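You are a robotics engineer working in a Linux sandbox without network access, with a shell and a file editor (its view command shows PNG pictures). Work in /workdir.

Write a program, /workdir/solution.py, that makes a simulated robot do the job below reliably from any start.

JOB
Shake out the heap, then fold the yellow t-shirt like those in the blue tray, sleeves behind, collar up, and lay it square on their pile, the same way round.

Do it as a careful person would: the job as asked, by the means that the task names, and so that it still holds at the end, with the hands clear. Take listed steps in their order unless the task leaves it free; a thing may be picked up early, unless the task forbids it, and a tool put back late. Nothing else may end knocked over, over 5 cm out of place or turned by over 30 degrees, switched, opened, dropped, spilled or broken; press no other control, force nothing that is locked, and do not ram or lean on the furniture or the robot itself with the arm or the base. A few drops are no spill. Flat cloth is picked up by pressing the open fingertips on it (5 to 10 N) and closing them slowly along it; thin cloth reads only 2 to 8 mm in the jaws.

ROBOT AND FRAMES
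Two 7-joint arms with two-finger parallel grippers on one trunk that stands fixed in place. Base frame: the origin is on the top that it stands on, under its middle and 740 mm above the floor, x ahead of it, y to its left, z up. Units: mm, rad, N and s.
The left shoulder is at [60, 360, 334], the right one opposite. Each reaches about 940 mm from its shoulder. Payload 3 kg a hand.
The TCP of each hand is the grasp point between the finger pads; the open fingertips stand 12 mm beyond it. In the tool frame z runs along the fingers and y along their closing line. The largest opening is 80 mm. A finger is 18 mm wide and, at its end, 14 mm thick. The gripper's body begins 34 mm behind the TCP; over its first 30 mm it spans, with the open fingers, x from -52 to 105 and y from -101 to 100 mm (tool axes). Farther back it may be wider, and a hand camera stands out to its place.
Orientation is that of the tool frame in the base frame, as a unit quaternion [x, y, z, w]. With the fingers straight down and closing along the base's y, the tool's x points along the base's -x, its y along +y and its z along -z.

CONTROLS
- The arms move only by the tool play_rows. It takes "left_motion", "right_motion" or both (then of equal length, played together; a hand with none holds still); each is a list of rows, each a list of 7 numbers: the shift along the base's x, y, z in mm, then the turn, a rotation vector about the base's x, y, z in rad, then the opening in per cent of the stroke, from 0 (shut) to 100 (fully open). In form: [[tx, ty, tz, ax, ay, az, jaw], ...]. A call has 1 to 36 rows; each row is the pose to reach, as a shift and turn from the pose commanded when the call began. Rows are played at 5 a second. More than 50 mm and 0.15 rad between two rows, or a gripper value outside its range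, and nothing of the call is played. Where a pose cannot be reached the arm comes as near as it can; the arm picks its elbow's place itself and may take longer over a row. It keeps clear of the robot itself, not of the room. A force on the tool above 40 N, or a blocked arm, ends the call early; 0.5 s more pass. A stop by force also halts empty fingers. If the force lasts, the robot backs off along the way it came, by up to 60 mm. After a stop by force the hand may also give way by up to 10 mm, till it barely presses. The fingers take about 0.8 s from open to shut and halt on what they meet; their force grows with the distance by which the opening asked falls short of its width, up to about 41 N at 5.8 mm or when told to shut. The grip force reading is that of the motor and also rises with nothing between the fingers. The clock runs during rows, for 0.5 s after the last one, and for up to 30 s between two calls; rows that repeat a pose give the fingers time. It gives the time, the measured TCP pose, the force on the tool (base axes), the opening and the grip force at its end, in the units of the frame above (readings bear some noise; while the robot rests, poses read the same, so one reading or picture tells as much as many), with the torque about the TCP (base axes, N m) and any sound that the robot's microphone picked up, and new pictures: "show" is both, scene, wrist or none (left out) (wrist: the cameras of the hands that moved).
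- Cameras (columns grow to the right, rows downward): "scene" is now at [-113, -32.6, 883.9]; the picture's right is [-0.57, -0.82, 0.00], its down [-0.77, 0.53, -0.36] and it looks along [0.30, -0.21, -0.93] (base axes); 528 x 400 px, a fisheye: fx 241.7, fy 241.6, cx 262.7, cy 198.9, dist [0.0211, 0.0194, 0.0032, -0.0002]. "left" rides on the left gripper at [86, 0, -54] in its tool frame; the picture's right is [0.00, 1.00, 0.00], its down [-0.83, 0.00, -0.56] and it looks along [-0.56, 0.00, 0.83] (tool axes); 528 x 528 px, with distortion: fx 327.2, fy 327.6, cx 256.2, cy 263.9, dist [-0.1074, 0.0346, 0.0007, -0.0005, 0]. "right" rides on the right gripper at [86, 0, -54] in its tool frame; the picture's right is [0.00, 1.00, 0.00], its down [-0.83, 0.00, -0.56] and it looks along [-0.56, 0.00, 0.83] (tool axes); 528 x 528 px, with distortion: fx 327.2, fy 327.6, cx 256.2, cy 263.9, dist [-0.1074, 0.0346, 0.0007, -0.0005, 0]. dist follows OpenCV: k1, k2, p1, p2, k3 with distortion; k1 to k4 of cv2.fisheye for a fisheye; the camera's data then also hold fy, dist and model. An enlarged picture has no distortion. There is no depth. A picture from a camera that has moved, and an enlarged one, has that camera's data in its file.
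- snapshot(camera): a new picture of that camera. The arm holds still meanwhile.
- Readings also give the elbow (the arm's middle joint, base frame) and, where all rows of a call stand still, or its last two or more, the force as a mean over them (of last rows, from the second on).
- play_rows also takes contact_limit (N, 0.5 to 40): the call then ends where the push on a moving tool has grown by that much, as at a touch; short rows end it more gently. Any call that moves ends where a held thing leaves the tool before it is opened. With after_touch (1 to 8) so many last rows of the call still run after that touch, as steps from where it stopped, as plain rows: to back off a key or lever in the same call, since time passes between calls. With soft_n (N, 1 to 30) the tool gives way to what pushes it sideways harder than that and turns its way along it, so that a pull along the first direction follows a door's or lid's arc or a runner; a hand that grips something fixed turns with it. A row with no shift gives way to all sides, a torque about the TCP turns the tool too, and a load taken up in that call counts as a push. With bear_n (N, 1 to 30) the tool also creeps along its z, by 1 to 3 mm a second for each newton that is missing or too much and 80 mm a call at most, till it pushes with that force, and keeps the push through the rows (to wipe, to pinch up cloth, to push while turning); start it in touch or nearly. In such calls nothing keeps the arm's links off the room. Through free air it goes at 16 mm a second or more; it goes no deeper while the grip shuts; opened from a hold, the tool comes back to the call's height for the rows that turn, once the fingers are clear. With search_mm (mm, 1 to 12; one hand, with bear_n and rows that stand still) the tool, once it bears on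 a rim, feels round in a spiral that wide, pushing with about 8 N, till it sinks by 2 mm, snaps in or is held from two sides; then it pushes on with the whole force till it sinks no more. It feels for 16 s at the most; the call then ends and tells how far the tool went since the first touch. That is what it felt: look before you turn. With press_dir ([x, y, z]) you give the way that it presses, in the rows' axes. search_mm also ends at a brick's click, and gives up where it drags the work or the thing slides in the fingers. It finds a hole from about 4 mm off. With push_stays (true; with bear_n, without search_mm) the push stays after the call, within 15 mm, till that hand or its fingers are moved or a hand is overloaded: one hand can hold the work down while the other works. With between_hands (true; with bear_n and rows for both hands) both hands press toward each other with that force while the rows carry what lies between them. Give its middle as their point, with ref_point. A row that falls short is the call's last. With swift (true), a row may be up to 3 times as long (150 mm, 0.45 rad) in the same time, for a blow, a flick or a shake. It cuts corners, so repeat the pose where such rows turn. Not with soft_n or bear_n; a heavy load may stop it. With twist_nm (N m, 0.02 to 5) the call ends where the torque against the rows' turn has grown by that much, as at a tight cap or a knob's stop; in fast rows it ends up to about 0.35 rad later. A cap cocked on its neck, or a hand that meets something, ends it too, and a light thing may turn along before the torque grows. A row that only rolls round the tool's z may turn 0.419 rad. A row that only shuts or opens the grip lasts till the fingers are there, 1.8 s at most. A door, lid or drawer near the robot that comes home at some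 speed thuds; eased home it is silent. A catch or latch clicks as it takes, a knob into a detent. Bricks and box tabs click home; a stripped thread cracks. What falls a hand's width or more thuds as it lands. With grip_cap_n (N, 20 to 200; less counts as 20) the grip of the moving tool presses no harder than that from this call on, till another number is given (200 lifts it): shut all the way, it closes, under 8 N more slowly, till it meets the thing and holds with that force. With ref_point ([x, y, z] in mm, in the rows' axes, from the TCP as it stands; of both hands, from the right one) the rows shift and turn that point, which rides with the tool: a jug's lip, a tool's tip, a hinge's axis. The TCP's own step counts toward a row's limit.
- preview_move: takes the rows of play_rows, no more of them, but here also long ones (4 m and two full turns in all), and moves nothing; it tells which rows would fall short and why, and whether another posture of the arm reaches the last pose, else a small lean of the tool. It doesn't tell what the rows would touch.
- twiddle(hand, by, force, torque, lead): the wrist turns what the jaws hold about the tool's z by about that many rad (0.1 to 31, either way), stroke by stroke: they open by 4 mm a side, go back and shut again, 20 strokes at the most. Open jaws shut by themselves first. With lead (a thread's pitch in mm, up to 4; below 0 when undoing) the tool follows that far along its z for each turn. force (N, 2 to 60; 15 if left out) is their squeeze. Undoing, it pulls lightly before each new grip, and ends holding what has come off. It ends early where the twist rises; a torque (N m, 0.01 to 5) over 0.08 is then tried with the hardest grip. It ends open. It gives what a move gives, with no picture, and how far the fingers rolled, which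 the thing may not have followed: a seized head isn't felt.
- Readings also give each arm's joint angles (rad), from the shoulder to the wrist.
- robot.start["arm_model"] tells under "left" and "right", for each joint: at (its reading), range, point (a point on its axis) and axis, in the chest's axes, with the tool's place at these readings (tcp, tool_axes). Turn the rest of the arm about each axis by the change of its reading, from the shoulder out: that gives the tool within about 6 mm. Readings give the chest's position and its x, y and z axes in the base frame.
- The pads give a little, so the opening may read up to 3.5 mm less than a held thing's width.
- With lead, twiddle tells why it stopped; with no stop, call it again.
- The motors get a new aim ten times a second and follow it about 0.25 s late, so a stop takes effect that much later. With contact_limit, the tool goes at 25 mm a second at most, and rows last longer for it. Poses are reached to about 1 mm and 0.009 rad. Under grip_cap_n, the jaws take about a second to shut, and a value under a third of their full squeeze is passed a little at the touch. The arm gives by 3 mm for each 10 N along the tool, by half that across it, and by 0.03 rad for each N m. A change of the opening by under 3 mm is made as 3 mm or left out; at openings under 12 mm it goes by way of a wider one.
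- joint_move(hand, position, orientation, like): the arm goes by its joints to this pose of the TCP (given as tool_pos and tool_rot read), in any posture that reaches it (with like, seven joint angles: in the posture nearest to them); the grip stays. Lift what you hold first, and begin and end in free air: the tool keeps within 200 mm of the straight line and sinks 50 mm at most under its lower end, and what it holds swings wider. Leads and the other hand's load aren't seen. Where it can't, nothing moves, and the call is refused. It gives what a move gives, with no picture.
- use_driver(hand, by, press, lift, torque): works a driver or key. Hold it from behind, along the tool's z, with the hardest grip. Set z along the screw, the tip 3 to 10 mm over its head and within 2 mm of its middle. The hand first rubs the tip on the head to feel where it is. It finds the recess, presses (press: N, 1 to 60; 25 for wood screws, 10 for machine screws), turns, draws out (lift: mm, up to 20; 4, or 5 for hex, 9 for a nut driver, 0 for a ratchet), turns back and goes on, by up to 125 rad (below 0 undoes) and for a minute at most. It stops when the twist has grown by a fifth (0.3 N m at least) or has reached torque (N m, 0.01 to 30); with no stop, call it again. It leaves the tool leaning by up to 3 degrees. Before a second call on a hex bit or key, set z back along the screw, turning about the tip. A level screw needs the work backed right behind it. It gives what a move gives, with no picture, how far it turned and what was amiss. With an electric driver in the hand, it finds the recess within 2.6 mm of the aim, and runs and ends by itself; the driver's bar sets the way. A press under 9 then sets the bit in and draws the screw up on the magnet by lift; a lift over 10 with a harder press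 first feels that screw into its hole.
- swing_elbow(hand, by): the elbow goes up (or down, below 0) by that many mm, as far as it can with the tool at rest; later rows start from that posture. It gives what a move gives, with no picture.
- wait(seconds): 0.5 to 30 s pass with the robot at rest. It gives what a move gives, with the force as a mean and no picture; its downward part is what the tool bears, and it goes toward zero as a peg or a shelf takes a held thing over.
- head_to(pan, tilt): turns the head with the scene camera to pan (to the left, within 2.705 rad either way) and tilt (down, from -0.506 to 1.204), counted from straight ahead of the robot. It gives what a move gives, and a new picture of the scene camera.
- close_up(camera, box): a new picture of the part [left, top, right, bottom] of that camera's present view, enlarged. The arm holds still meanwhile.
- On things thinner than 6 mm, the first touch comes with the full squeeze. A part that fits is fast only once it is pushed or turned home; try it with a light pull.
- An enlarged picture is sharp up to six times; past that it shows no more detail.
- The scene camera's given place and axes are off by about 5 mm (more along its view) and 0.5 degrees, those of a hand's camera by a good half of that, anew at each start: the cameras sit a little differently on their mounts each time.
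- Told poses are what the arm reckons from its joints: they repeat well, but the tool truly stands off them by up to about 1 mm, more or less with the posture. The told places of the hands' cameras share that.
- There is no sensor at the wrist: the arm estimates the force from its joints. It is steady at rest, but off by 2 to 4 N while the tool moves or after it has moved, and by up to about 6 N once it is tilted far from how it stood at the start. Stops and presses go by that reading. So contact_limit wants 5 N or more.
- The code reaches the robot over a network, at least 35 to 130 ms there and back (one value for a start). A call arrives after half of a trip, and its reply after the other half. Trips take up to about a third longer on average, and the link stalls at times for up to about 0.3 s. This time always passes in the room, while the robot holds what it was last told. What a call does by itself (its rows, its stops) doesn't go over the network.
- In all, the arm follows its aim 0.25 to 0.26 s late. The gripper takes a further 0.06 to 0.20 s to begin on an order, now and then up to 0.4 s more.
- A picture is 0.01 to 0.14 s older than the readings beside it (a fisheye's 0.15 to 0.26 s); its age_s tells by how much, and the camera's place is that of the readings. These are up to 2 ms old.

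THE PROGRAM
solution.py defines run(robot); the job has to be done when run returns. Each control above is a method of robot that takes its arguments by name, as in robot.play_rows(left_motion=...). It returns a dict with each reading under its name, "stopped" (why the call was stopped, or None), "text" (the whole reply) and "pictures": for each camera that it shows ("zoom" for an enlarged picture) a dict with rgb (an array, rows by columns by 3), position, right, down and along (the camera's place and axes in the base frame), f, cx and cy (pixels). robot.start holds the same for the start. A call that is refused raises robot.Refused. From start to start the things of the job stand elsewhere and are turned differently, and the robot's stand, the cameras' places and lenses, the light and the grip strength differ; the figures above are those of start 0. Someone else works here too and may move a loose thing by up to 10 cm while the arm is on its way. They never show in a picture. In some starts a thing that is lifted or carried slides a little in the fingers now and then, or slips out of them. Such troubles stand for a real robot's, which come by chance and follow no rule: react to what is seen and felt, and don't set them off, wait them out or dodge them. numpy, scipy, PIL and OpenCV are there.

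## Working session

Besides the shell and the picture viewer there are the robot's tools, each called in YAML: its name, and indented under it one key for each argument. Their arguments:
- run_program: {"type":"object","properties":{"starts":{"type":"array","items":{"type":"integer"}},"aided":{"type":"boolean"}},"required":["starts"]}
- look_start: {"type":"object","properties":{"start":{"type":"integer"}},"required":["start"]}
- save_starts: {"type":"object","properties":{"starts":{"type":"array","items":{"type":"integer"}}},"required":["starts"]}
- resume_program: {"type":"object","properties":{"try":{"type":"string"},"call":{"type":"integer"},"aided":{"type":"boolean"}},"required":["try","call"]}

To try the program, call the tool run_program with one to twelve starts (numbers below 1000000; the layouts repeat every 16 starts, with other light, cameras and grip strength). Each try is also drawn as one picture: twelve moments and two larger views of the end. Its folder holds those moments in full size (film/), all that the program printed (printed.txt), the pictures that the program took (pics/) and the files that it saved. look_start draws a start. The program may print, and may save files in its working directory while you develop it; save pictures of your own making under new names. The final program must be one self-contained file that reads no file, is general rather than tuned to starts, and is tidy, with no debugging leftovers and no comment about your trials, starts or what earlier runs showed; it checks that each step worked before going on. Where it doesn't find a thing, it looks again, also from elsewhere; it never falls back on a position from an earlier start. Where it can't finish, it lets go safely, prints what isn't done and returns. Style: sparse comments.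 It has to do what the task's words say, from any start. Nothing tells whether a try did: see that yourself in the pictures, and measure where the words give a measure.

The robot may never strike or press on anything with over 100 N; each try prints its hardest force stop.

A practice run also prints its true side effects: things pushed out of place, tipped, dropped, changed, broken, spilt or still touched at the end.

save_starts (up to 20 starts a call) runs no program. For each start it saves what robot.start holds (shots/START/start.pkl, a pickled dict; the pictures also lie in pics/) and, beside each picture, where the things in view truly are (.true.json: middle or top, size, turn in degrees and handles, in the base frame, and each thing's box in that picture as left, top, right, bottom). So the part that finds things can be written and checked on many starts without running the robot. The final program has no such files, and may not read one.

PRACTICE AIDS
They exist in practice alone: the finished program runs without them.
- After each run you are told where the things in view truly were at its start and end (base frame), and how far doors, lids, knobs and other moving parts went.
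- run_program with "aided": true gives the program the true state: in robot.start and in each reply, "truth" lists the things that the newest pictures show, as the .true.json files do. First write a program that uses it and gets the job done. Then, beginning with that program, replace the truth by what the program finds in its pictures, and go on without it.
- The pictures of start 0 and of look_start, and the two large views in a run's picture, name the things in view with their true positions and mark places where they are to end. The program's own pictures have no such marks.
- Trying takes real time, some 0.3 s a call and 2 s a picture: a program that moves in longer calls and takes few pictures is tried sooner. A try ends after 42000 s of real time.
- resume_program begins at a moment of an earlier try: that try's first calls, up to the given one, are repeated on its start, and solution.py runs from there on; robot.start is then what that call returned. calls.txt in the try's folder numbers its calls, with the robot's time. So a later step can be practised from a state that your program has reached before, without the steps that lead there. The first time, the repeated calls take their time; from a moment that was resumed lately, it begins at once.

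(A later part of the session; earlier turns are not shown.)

```bash
cd /workdir; cat src/c_job.py
```

```text
HANG = np.array([450.0, 0.0, 740.0])
HOLD_HEIGHT = 480.0
P = dict(grip_u=125, w=30, over=-4, zrel=24, sweep=0, roll=0, cross="collar", cw=36, czrel=34, csweep=0, croll=0, carry="side", kw=50, kover=3, kz=12, extra=25)  #DEV


def choose_place(table, outline, held, pairs, ways):
    """Where and which way to lay the shirt down, as a frame headed the way that the hands drag it.

    Points are (towards the left hand, along the drag). The outline has to be on the free top; held
    lists places of the hands that lay it, pairs those of later grips, for which the hands may swap.
    """
    grids = np.meshgrid(np.arange(100.0, 720, 20), np.arange(-340.0, 341, 20), np.arange(-80.0, 81, 10), ways)
    x, y, angle, way = (g.ravel() for g in grids)
    origin, ahead = np.c_[x, y], direction(angle)
    leftward, forward = left_of(ahead), ahead * way[:, None]

    def world(point):
        return origin + point[0] * leftward + point[1] * forward

    cost = 0.003 * np.sum((world((0, -200)) - [420, 0])**2, 1) + 0.05 * angle**2
    for *point, weight in outline:
        cost += weight * np.maximum(25 - table.room(world(point)), 0)**2
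    for left, right in held:
        cost += pair_cost(world(left), world(right))
    keep = np.argsort(cost)[:3000]
    origin, leftward, forward, cost = origin[keep], leftward[keep], forward[keep], cost[keep]
    for steps in pairs:
        places = [(world(a), world(b)) for a, b in steps]
        cost += np.minimum(sum(pair_cost(a, b) for a, b in places), sum(pair_cost(b, a) for a, b in places))
        cost += sum(0.5 * np.maximum(115 - table.from_pile(p), 0)**2 for p in places[0])
    best = np.argmin(cost)
    note("place", origin[best], int(heading(forward[best])), "cost", int(cost[best]))  #DEV
    return Frame(origin[best], heading(forward[best])), leftward[best]


def share_out(*steps):
    """Which hand takes which of two points, given their places over a move."""
    straight = sum(pair_cost(a, b) for a, b in steps) <= sum(pair_cost(b, a) for a, b in steps)
    return dict(zip(HANDS, (0, 1) if straight else (1, 0)))


def outermost(blob, towards, outward, inset, among=None):
    """Edge point, facing outward, next to the farthest spot towards a side that lies that far inside."""
    depth = cv2.distanceTransform(blob.mask.astype(np.uint8), cv2.DIST_L2, 5) * blob.view.res
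    spots = blob.view.points(depth >= inset)
    if among is not None:
        spots = spots[among(spots)]
    if not len(spots):
        raise Setback("there is no edge to take")
    return edge_from(blob, spots[np.argmax(spots @ towards)], outward)


def edge_from(blob, spot, outward):
    line = spot + np.arange(0.0, 300)[:, None] * outward
    return line[np.argmin(blob.holds(line))]


def crossing(rays):
    """The point nearest to several (start, direction) rays."""
    sums = [np.eye(3) - np.outer(along, along) for _, along in rays]
    return np.linalg.solve(sum(sums), sum(m @ start for m, (start, _) in zip(sums, rays)))


def ray_to(picture, point):
    start = np.asarray(picture["position"], float)
    return start, unit(point - start)


class Job:
    def __init__(self, robot):
        self.arms = Arms(robot)
        self.scene = self.table = self.pile = self.pile_size = self.pile_top = self.pile_hand = None
        self.shirt_at = None

    # Looking

    def waiting(self, hand):
        return at((400, 370 * SIDE[hand], 290), (-45 * SIDE[hand], 0, 0))

    def look_down(self, centre, height, hand=None, back=60.0):
        """A picture from a hand camera above a place, the other hand keeping out of the way."""
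        hand = hand or min(HANDS, key=lambda h: abs(radius(h, centre) - 480))
        yaw = azimuth(hand, centre)
        choices = []
        for behind in np.arange(-120.0, 360, 20):
            turn = vec(yaw, min(22 - np.degrees(np.arctan2(behind, height)), 30), 0)
            place = vec(centre - behind * direction(yaw), height) - rotation(turn).apply([86, 0, -54])
            strain = wrist_strain(hand, place, -turn[1]) + max(330 - radius(hand, place), 0)
            choices.append((strain + 0.1 * abs(behind - back), place, turn))
        _, place, turn = min(choices, key=lambda c: c[0])
        self.arms.move({hand: [at(place, turn)], OTHER[hand]: [self.waiting(OTHER[hand])]})
        return self.arms.picture(hand)

    def overview(self, pan=0.0):
        self.arms.move({h: [at((345, 590 * SIDE[h], 420), (0, 0, 0))] for h in HANDS})
        self.scene = self.arms.call("head_to", pan=pan, tilt=0.95)["pictures"]["scene"]
        return self.scene

    def survey(self):
        for pan in (0.0, 0.6, -0.6):
            rim = find_tray(View.level(self.overview(pan), (450, 0), (650, 1000), z=10, res=4))
            if rim is not None and self.measure_pile((rim.min(0) + rim.max(0)) / 2):
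                self.table = Table(View.level(self.scene, (450, 0), (650, 950), z=0, res=4), self.pile)
                note("edges", [(int(heading(n)), int(o)) for n, o in self.table.edges])  #DEV
                if pan:
                    self.overview()
                self.shirt_at = self.spot_shirt(self.scene)
                return
        raise Setback("the tray with the pile was not found")

    def measure_pile(self, centre):
        """Place, size and height of the pile, the height from two views of its motif."""
        self.pile_hand = min(HANDS, key=lambda h: radius(h, centre))
        rays = []
        for height, back in ((450, 330), (450, 330), (400, 0), (400, 0)):
            if len(rays) == (back == 0):
                picture = self.look_down(centre, height, self.pile_hand, back)
                pile = find_pile(View.level(picture, centre, (320, 320), z=24))
                if pile is not None:
                    centre = pile.centre
                if pile is not None and pile.whole and pile.shows_motif:
                    self.pile, self.pile_size = collar_frame(pile)
                    rays.append(ray_to(picture, vec(pile.motif.mean(0), 24)))
                    draw("pile", pile)  #DEV
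        if len(rays) == 2:
            self.pile_top = float(np.clip(crossing(rays)[2], 15, 120))
            pile = find_pile(View.level(picture, centre, (320, 320), z=self.pile_top - 10))
            self.pile, self.pile_size = pile.box(self.pile.angle)
            note("pile", self.pile.origin.round(), round(wrap(self.pile.angle)), self.pile_size.round(), "top", round(self.pile_top, 1))  #DEV
        return len(rays) == 2

    def loose_cloths(self, view):
        off_pile = self.table.from_pile(view.grid()) > 14
        return [b for b in view.cloths(6000, off_pile) if self.table.room(b.centre) > -130]

    def spot_shirt(self, scene):
        cloths = self.loose_cloths(View.level(scene, (450, 0), (650, 950), z=30, res=4))
        return cloths[0].centre if cloths else None

    def see_shirt(self, height=620.0, z=3.0):
        """The whole shirt as a hand camera sees it from above."""
        for attempt in range(5):
            if self.shirt_at is None:
                self.shirt_at = self.spot_shirt(self.overview((0.0, 0.0, 0.5, -0.5, 0.0)[attempt]))
            if self.shirt_at is not None:
                picture = self.look_down(self.shirt_at, height)
                cloths = self.loose_cloths(View.level(picture, self.shirt_at, (400, 400), z))
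                self.shirt_at = (cloths[0].outline.min(0) + cloths[0].outline.max(0)) / 2 if cloths else None
                if cloths and (cloths[0].whole or attempt > 1):
                    return cloths[0]
                height = max(height, 620.0)
        raise Setback("the shirt was not found")

    # Gripping

    def pinch(self, edges, outward, yaws, width, over, height=TIP - 1):
        """Press the open fingers on the cloth at these edge points and draw them together.

        The inner finger stays put while the outer one, which starts that far over the edge, sweeps in.
        """
        starts = {h: e + outward[h] * (over - width / 2) for h, e in edges.items()}
        grips = {h: s - outward[h] * width / 2 for h, s in starts.items()}
        turns = {h: leaning(h, vec(s, height), yaws[h], level=True) for h, s in starts.items()}
        low = {h: height + 9 * np.sin(np.radians(abs(t[1]))) + TIP * (np.cos(np.radians(t[1])) - 1) for h, t in turns.items()}
        self.arms.move({h: [at(vec(starts[h], 110), turns[h], width), at(vec(starts[h], 45)), at()] if h in edges
                        else [self.waiting(h)] for h in HANDS})
        self.arms.move({h: [at(vec(s, low[h]), rows=3), at(vec(grips[h], low[h]), jaw=0, rows=5), at()]
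                        for h, s in starts.items()}, EASY)
        peek(self, "pinch")  #DEV
        self.check_grip(*edges)
        return grips

    def check_grip(self, *hands):
        for hand in hands:
            if not self.arms.holds(hand):
                raise Setback(f"the {hand} hand has no cloth")

    def release(self, hands, opening, sweep=(0.0, 0.0)):
        paths = {}
        for hand in hands:
            place = self.arms.aim[hand][:3] + vec(sweep, 0)
            paths[hand] = [at(jaw=opening), at(place, rows=3)][:1 + np.any(sweep)] + [at(place + 80 * UP)]
        self.arms.move(paths, EASY)

    def free_yaws(self, hand, place, yaws):
        """Those yaws, each in its usable turn and the best first, that keep the hand off the robot's feet."""
        middle = easy_yaw(hand, place)
        yaws = middle + wrap(np.asarray(yaws, float) - middle)
        body = balls(np.array([vec(place, 0, yaw, 0, 0) for yaw in yaws]))[:, :5, :2]
        gaps = np.minimum(radius(hand, body) - 190, np.linalg.norm(body - POST, axis=-1) - 125).min(1)
        off = np.abs(yaws - middle)
        cost = 0.2 * off + 4 * np.maximum(off - 135, 0) + 2 * np.maximum(-gaps, 0)
        return yaws[np.argsort(cost)], np.sort(cost)

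    # Shaking out

    def take_up(self, blob, attempt):
        """Take the heap by its top, or a flatter tangle by a corner, and hang it up."""
        arms = self.arms
        if blob.area < 60000 and attempt < 2:
            hand = min(HANDS, key=lambda h: abs(radius(h, blob.centre) - 480))
            place = vec(blob.centre, (62, 32)[attempt])
            yaws, _ = self.free_yaws(hand, blob.centre, easy_yaw(hand, place) + np.arange(0, 360, 30))
            paths = [[at(place + 90 * UP, leaning(hand, place, yaw), 48), at(place)] for yaw in yaws[:4]]
            path = next((p for p in paths if arms.can_reach({hand: p})), paths[0])
            arms.move({hand: [path[0], at()], OTHER[hand]: [self.waiting(OTHER[hand])]})
            arms.move({hand: [path[1], at(jaw=0)]}, EASY)
            self.check_grip(hand)
        else:
            costs = np.array([reach_cost(h, blob.outline) for h in HANDS])
            far = np.linalg.norm(blob.outline - blob.centre, axis=1) - np.sqrt(costs.min(0))
            far -= 3 * np.maximum(30 - self.table.room(blob.outline), 0) + np.maximum(115 - self.table.from_pile(blob.outline), 0)
            corner = blob.outline[np.argmax(far)]
            hand = min(HANDS, key=lambda h: abs(radius(h, corner) - 480))
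            outward = unit(corner - blob.centre)
            yaw = self.free_yaws(hand, corner, heading(outward) + np.array([90, -90]))[0][0]
            self.pinch({hand: corner}, {hand: outward}, {hand: yaw}, 36, -8)
        above = vec(arms.place(hand)[:2], 480)
        self.hang_up(hand, [at(above, leaning(hand, above, arms.aim[hand][3]))])
        return hand

    def hang_up(self, holder, first=()):
        catcher = OTHER[holder]
        side = SIDE[catcher]
        ready = at((HANG[0] + 130, HANG[1] + 240 * side, 340), (-110 * side, -80, 0), 80)
        self.arms.move({holder: [*first, at(HANG, (60 * side, -40, 0)), at()],
                        catcher: [*[self.waiting(catcher) for _ in first], ready]}, 90.0)
        self.check_grip(holder)

    def sight_tip(self, catcher, near):
        """A ray to the cloth just above the lowest tip of the hanging shirt."""
        picture = self.arms.picture(catcher)
        sideways = left_of(unit(near[:2] - np.asarray(picture["position"])[:2]))
        view = View.upright(picture, near, sideways, 200, 120, 560)
        cloths = [b for b in view.cloths(1500) if abs(b.centre[0]) < 130]
        if not cloths:
            raise Setback("the hanging shirt was not seen")
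        points = cloths[0].points
        tip = points[np.argmin(points[:, 1])]
        band = points[(np.abs(points[:, 1] - tip[1] - 24) < 5) & (np.abs(points[:, 0] - tip[0]) < 45)]
        spot = view.origin + vec(band[:, 0].mean(), tip[1] + 24) @ view.axes
        draw("tip", cloths[0], marks=[vec(band[:, 0].mean(), tip[1] + 24)], upright=True)  #DEV
        return ray_to(picture, spot), spot

    def catch_tip(self, holder):
        """The free hand takes the lowest tip of the hanging shirt; gives the distance between the grips."""
        arms, catcher = self.arms, OTHER[holder]
        side = SIDE[catcher]
        for attempt in range(3):
            if attempt:
                arms.move({catcher: [at(arms.place(catcher) + [0, 150 * side, 0], jaw=80)]})
                self.hang_up(holder)
            first, spot = self.sight_tip(catcher, HANG)
            arms.move({catcher: [at((spot[0], HANG[1] + 165 * side, spot[2] + 15), (-90 * side, -90, 0))]})
            second, spot = self.sight_tip(catcher, vec(spot[0], HANG[1]))
            tip = crossing([first, second])
            tip[:2] = HANG[:2] + np.clip(tip[:2] - HANG[:2], -90, 90)
            note("tip", tip.round()); peek(self, "hang")  #DEV
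            turn = (-90 * side, -102, 0)
            arms.move({catcher: [at(tip + [0, 80 * side, 0], turn), at(tip - [0, 4 * side, 0], rows=3), at(jaw=0)]}, EASY)
            peek(self, "caught", catcher)  #DEV
            self.check_grip(holder)
            if arms.holds(catcher):
                return np.linalg.norm(arms.place(holder) - arms.place(catcher))
        raise Setback("the lowest tip was not caught")

    def hand_over(self, holder, length):
        catcher = OTHER[holder]
        self.arms.move({catcher: [at((HANG[0], HANG[1] + 70 * SIDE[catcher], 520), (-80 * SIDE[catcher], -55, 0))],
                        holder: [at((HANG[0], HANG[1] + (0.8 * length - 70) * SIDE[holder], 470), (-80 * SIDE[holder], -40, 0))]}, 90.0)
        self.check_grip(catcher)
        self.arms.move({holder: [at(jaw=80)]})
        self.hang_up(catcher)
        return catcher

    def shake_out(self, blob, attempt):
        """From corner to corner the shirt hangs open; laid down so, it shows its shoulders."""
        self.shirt_at = None
        holder = self.take_up(blob, attempt)
        length = self.catch_tip(holder)
        for _ in range(3):
            holder = self.hand_over(holder, length)
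            length = self.catch_tip(holder)
            note("length", round(length))  #DEV
            if length > 410:
                break
        half = (length - 8) / 2
        self.hold_out(half, [])
        s = SIDE[OTHER[holder]]
        outline = [(half, 0, 1), (-half, 0, 1), (0, -285, 2), (-138 * s, -305, 1), (205 * s, -126, 2), (-70 * s, -340, 0.3)]
        held = [((half, v), (-half, v)) for v in (0, -340)]
        frame, leftward = choose_place(self.table, outline, held, [[((0, -270), (195 * s, -120))]], (1, -1))
        self.lay(frame, leftward, half, 300, 40)
        self.shirt_at = frame.world(0, -150)

    def hold_out(self, half, first):
        """Hold the shirt stretched between the hands and shake it."""
        places = {h: vec(HANG[0], half * SIDE[h], HOLD_HEIGHT) for h in HANDS}
        self.arms.move({h: [*[w[h] for w in first], at(places[h], (-90 * SIDE[h], -10, 0)), at()] for h in HANDS}, BRISK)
        self.arms.move({h: [at(places[h] + shift) for shift in ([50, 0, 50], [-40, 0, -20], [50, 0, 50], [-40, 0, -20], [0, 0, 0])] + [at()]
                        for h in HANDS}, 140.0)
        self.check_grip(*HANDS)
        peek(self, "held")  #DEV

    def lay(self, frame, leftward, half, depth, drag):
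        """Draw the hanging shirt onto the table so that it trails flat behind the hands."""
        ends = {h: frame.origin + half * SIDE[h] * leftward for h in HANDS}
        yaws = back_to_back(ends)

        def waypoint(hand, behind, z):
            place = vec(ends[hand] - behind * frame.along, z)
            return at(place, leaning(hand, place, yaws[hand], level=z < 100))

        self.arms.move({h: [waypoint(h, depth + drag, depth + 70), at()] for h in HANDS}, BRISK)
        self.arms.move({h: [waypoint(h, depth + drag, depth + 35), waypoint(h, depth + drag - 80, depth - 35), waypoint(h, 0, 24)]
                        for h in HANDS}, EASY)
        self.check_grip(*HANDS)
        self.release(HANDS, 44)

    def lay_face_down(self, fit):
        """Lift the shirt by its shoulders, shake it and spread it with its motif underneath."""
        self.shirt_at = None
        frame, arms = fit.frame, self.arms
        points = [fit.edge_near(s * P["grip_u"], -10 - 0.42 * (P["grip_u"] - 62)) for s in (-1, 1)]
        edges = {h: points[k] for h, k in share_out(points).items()}
        yaws = back_to_back(edges)
        outward = direction(yaws["left"] + 90)
        outward *= np.sign(outward @ frame.along)
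        draw("shoulders", fit.blob, fit, points)  #DEV
        grips = self.pinch(edges, dict.fromkeys(HANDS, outward), yaws, 30, -5)
        half = np.linalg.norm(grips["left"] - grips["right"]) / 2 + 2
        self.hold_out(half, [{h: at(vec(g - 60 * outward, 230), leaning(h, vec(g - 60 * outward, 230), yaws[h])) for h, g in grips.items()}])
        chest = vec(HANG[0], 0, HOLD_HEIGHT - 110)
        view = View.upright(arms.enlarged(self.scene, chest, 230), chest, (0, 1), 260, 40, HOLD_HEIGHT)
        cloths = view.cloths()
        if not cloths:
            raise Setback("the held shirt was not seen")
        draw("face", cloths[0], upright=True)  #DEV
        way = -1 if cloths[0].shows_motif else 1
        outline = [(s * u, v + 62, weight) for s in (1, -1) for u, v, weight in
                   ((50, 0, 1), (130, -40, 1), (245, -110, 1), (160, -420, 2), (160, -300, 1), (0, -420, 1), (160, -455, 0.2))]
        held = [((half, v), (-half, v)) for v in (0, -395)]
        sides = [[((s * 215, -60), (s * 135, -340)), ((-s * 25, -60), (s * 55, -340))] for s in (1, -1)]
        ends = [[((75, 15), (-75, 15)), ((75, -340), (-75, -340))]]
        frame, leftward = choose_place(self.table, outline, held, sides + ends, (way,))
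        self.lay(frame, leftward, half, 358, 40)
        self.shirt_at = frame.world(0, -150)

    # Folding

    def turn_over(self, points, outward, crease, width, height, sweep, roll):
        """Fold two edge points over a line that lies that far along outward."""
        mirrored = [p - 2 * (p @ outward - crease) * outward for p in points]
        edges = {h: points[k] for h, k in share_out(points, mirrored).items()}
        apart = left_of(outward) * np.sign(left_of(outward) @ (edges["left"] - edges["right"]))
        yaws = back_to_back({"left": apart, "right": -apart})
        grips = self.pinch(edges, dict.fromkeys(HANDS, outward), yaws, width, P["over"])
        paths = {}
        for hand, grip in grips.items():
            arm = max(grip @ outward - crease, 15)
            hinge = grip - (grip @ outward - crease) * outward
            lifted = min(height - TIP - 4, 0.7 * arm)
            last = np.sqrt(arm**2 - lifted**2)
            top = max(0.65 * arm, 26) + TIP + 4
            tilt = roll * np.sign(left_of(direction(yaws[hand])) @ outward)
            paths[hand] = []
            for along, z, share in ((0.75 * arm, 0.7 * top + 5, 0), (0, top, 0.3), (-0.75 * last, max(0.7 * top + 5, lifted + TIP + 6), 0.8), (-last, lifted + TIP + 4, 1)):
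                place = vec(hinge + along * outward, z)
                paths[hand].append(at(place, leaning(hand, place, yaws[hand], level=True) + [0, 0, tilt * share], rows=2))
        self.arms.move(paths, EASY)
        peek(self, "over")  #DEV
        self.check_grip(*HANDS)
        self.release(HANDS, width + 10, -sweep * outward)

    def fold_side(self, fit, side, crease):
        frame, blob = fit.frame, fit.blob
        outward = side * frame.across
        sleeve = outermost(blob, outward + 0.15 * frame.along, outward, 12, lambda p: frame.local(p)[:, 1] > -215)
        hem = outermost(blob, outward - frame.along, outward, 14)
        draw("side", blob, fit, [sleeve, hem])  #DEV
        self.turn_over([sleeve, hem], outward, frame.origin @ outward + crease, P["w"], P["zrel"], P["sweep"], P["roll"])

    def fold(self, fit):
        """Sides and sleeves onto the back, then end over end."""
        width, length = self.pile_size
        frame = fit.frame
        self.shirt_at = frame.world(0, -SHIRT_LENGTH / 2)
        self.fold_side(fit, 1, width / 2)
        fit = ShirtFit(self.see_shirt())
        note("fit %.2f yoke %.2f body %.2f" % (fit.overlap, fit.yoke, fit.body), fit.frame.origin.round() - frame.origin.round(), round(wrap(fit.frame.angle - frame.angle)))  #DEV
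        if np.linalg.norm(fit.frame.origin - frame.origin) > 25 or abs(wrap(fit.frame.angle - frame.angle)) > 8:
            fit.frame = frame
        self.fold_side(fit, -1, width / 2)
        strip = self.see_shirt(z=6)
        frame, size = strip.box(frame.angle)
        note("strip", size.round())  #DEV
        end = 1 if P["cross"] == "collar" else -1
        outward = end * frame.along
        points = [edge_from(strip, frame.world(s * (size[0] / 2 - 22), 0), outward) for s in (-1, 1)]
        draw("strip", strip, marks=points)  #DEV
        crease = frame.world(0, size[1] / 2 - length + 4) @ outward
        self.turn_over(points, outward, crease, P["cw"], P["czrel"], P["csweep"], P["croll"])
        self.shirt_at = frame.world(0, -end * 100)
        parcel = self.see_shirt(450, z=10)
        frame, size = parcel.box(frame.angle + (180 if end > 0 else 0))
        note("parcel", size.round()); draw("parcel", parcel); peek(self, "parcel", point=vec(frame.origin, 10), half=170)  #DEV
        return parcel, frame, size

    # Stacking

    def stack(self, parcel, frame, size):
        arms, hand, pile = self.arms, self.pile_hand, self.pile
        flip = P["cross"] != "collar"
        width, over = P["kw"], P["kover"]
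        choices = []
        for u, v in {"side": ((1, 0), (-1, 0)), "collar": ((0, 1),), "fold": ((0, -1),), "corner": ((1, -1), (-1, -1))}[P["carry"]]:
            spot = np.array([u, v]) * size / 2
            normal = unit(np.array([u, v], float))
            mirror = np.array([-1 if flip else 1, 1])
            outward, landing = frame.world(*normal) - frame.origin, pile.world(*normal * mirror) - pile.origin
            edge = edge_from(parcel, frame.world(*(spot - 70 * normal)), outward)
            grip = edge + outward * (over - width)
            target = pile.world(*frame.local(grip) * mirror)
            depth = np.max((grip - parcel.outline) @ outward)
            swing = heading(landing) - heading(outward) + 180 * flip
            for yaw in heading(outward) + np.array([90, -90]):
                (pick,), (cost,) = self.free_yaws(hand, grip, [yaw])
                (put,), (more,) = self.free_yaws(hand, target, [yaw + swing])
                aloft = reach_cost(hand, grip - 0.7 * depth * outward) + reach_cost(hand, target - depth * landing)
                cost += more + np.sqrt(reach_cost(hand, grip) + reach_cost(hand, target) + 0.1 * aloft) + 0.1 * abs(put - pick)
                choices.append((cost, edge, outward, landing, target, depth, pick, put))
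        cost, edge, outward, landing, target, depth, pick, put = min(choices, key=lambda c: c[0])
        note("carry cost", int(cost), edge.round(), target.round(), int(depth), int(pick), int(put))  #DEV
        grip = self.pinch({hand: edge}, {hand: outward}, {hand: pick}, width, over, P["kz"])[hand]
        floor = self.pile_top + TIP

        def waypoint(spot, z, yaw):
            return at(vec(spot, z), leaning(hand, vec(spot, z), yaw, level=z < floor + 30))

        arms.move({hand: [waypoint(grip - 0.15 * depth * outward, 0.45 * depth + TIP, pick), waypoint(grip - 0.6 * depth * outward, depth + TIP, pick),
                          waypoint(grip - 0.7 * depth * outward, floor + depth + 45, pick)]}, EASY)
        peek(self, "lifted", half=220)  #DEV
        start = target - (depth + P["extra"]) * landing
        arms.move({hand: [waypoint(start, floor + depth + 45, put)]}, EASY)
        peek(self, "carried", half=220)  #DEV
        self.check_grip(hand)
        arms.move({hand: [waypoint(start, floor + depth + 20, put), waypoint(start + 50 * landing, floor + depth - 25, put),
                          waypoint(target, floor + (16 if flip else 2), put)]}, 30.0)
        peek(self, "placed", half=220)  #DEV
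        if flip:
            self.release([hand], width + 10, P["csweep"] * landing)
        else:
            opened = arms.aim[hand][:3] + vec(width / 2 * landing, 0)
            arms.move({hand: [at(opened, jaw=width, rows=5), at(), at(opened + 80 * UP)]}, EASY)
        picture = self.look_down(pile.origin, 420, hand, 0)
        final = find_pile(View.level(picture, pile.origin, (250, 250), z=self.pile_top, res=1))
        draw("final", final, marks=[pile.world(u * 94, v * 114) for u in (1, -1) for v in (1, -1)])  #DEV
        peek(self, "final", point=vec(pile.origin, 40), half=190)  #DEV

    # The whole job

    def let_go(self):
        """Put down whatever is held, on the free top, and lift the hands clear."""
        arms = self.arms
        holding = [h for h in HANDS if arms.holds(h) and arms.place(h)[2] > 150]
        try:
            if holding:
                free = [h for h in HANDS if h != holding[0]]
                arms.move({h: [at(jaw=80)] for h in free})
                arms.move({h: [self.waiting(h)] for h in free})
                arms.move({holding[0]: [at((380, -40, 500), (-60 * SIDE[holding[0]], 0, 0)), at((330, -40, 110))]}, BRISK)
        except Setback as why:
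            print("Could not put the shirt down:", why)
        try:
            arms.move({h: [at(jaw=60)] for h in HANDS})
            arms.move({h: [at(vec(arms.place(h)[:2], max(arms.place(h)[2], 200)))] for h in HANDS})
        except Setback as why:
            print("Could not lift the hands:", why)
        self.shirt_at = None

    def advance(self, misses):
        """Look at the shirt and take the next step that its state calls for; True once it is stacked."""
        if self.table is None:
            self.survey()
        blob = self.see_shirt()
        fit = ShirtFit(blob) if blob.area > 60000 else None
        note("shirt area", int(blob.area), blob.shows_motif, fit and "fit %.2f yoke %.2f body %.2f" % (fit.overlap, fit.yoke, fit.body)); draw("state", blob, fit)  #DEV
        if fit is None or fit.overlap + fit.yoke < 1.5:
            if fit is None:
                blob = self.loose_cloths(View.level(blob.view.picture, blob.centre, (300, 300), z=40))[0]
            self.shake_out(blob, misses)
        elif fit.body < 0.7 or blob.shows_motif:
            self.lay_face_down(fit)
        else:
            self.stack(*self.fold(fit))
            return True
        return False


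def run(robot):
    job = Job(robot)
    misses = 0
    for _ in range(12):
        try:
            if job.advance(misses):
                return
            misses = 0
        except Setback as why:
            print("Trying again:", why)
            note("SETBACK", why); setback_hook(job)  #DEV
            misses += 1
            job.let_go()
    print("Not done: the shirt is not folded on the pile.")
```

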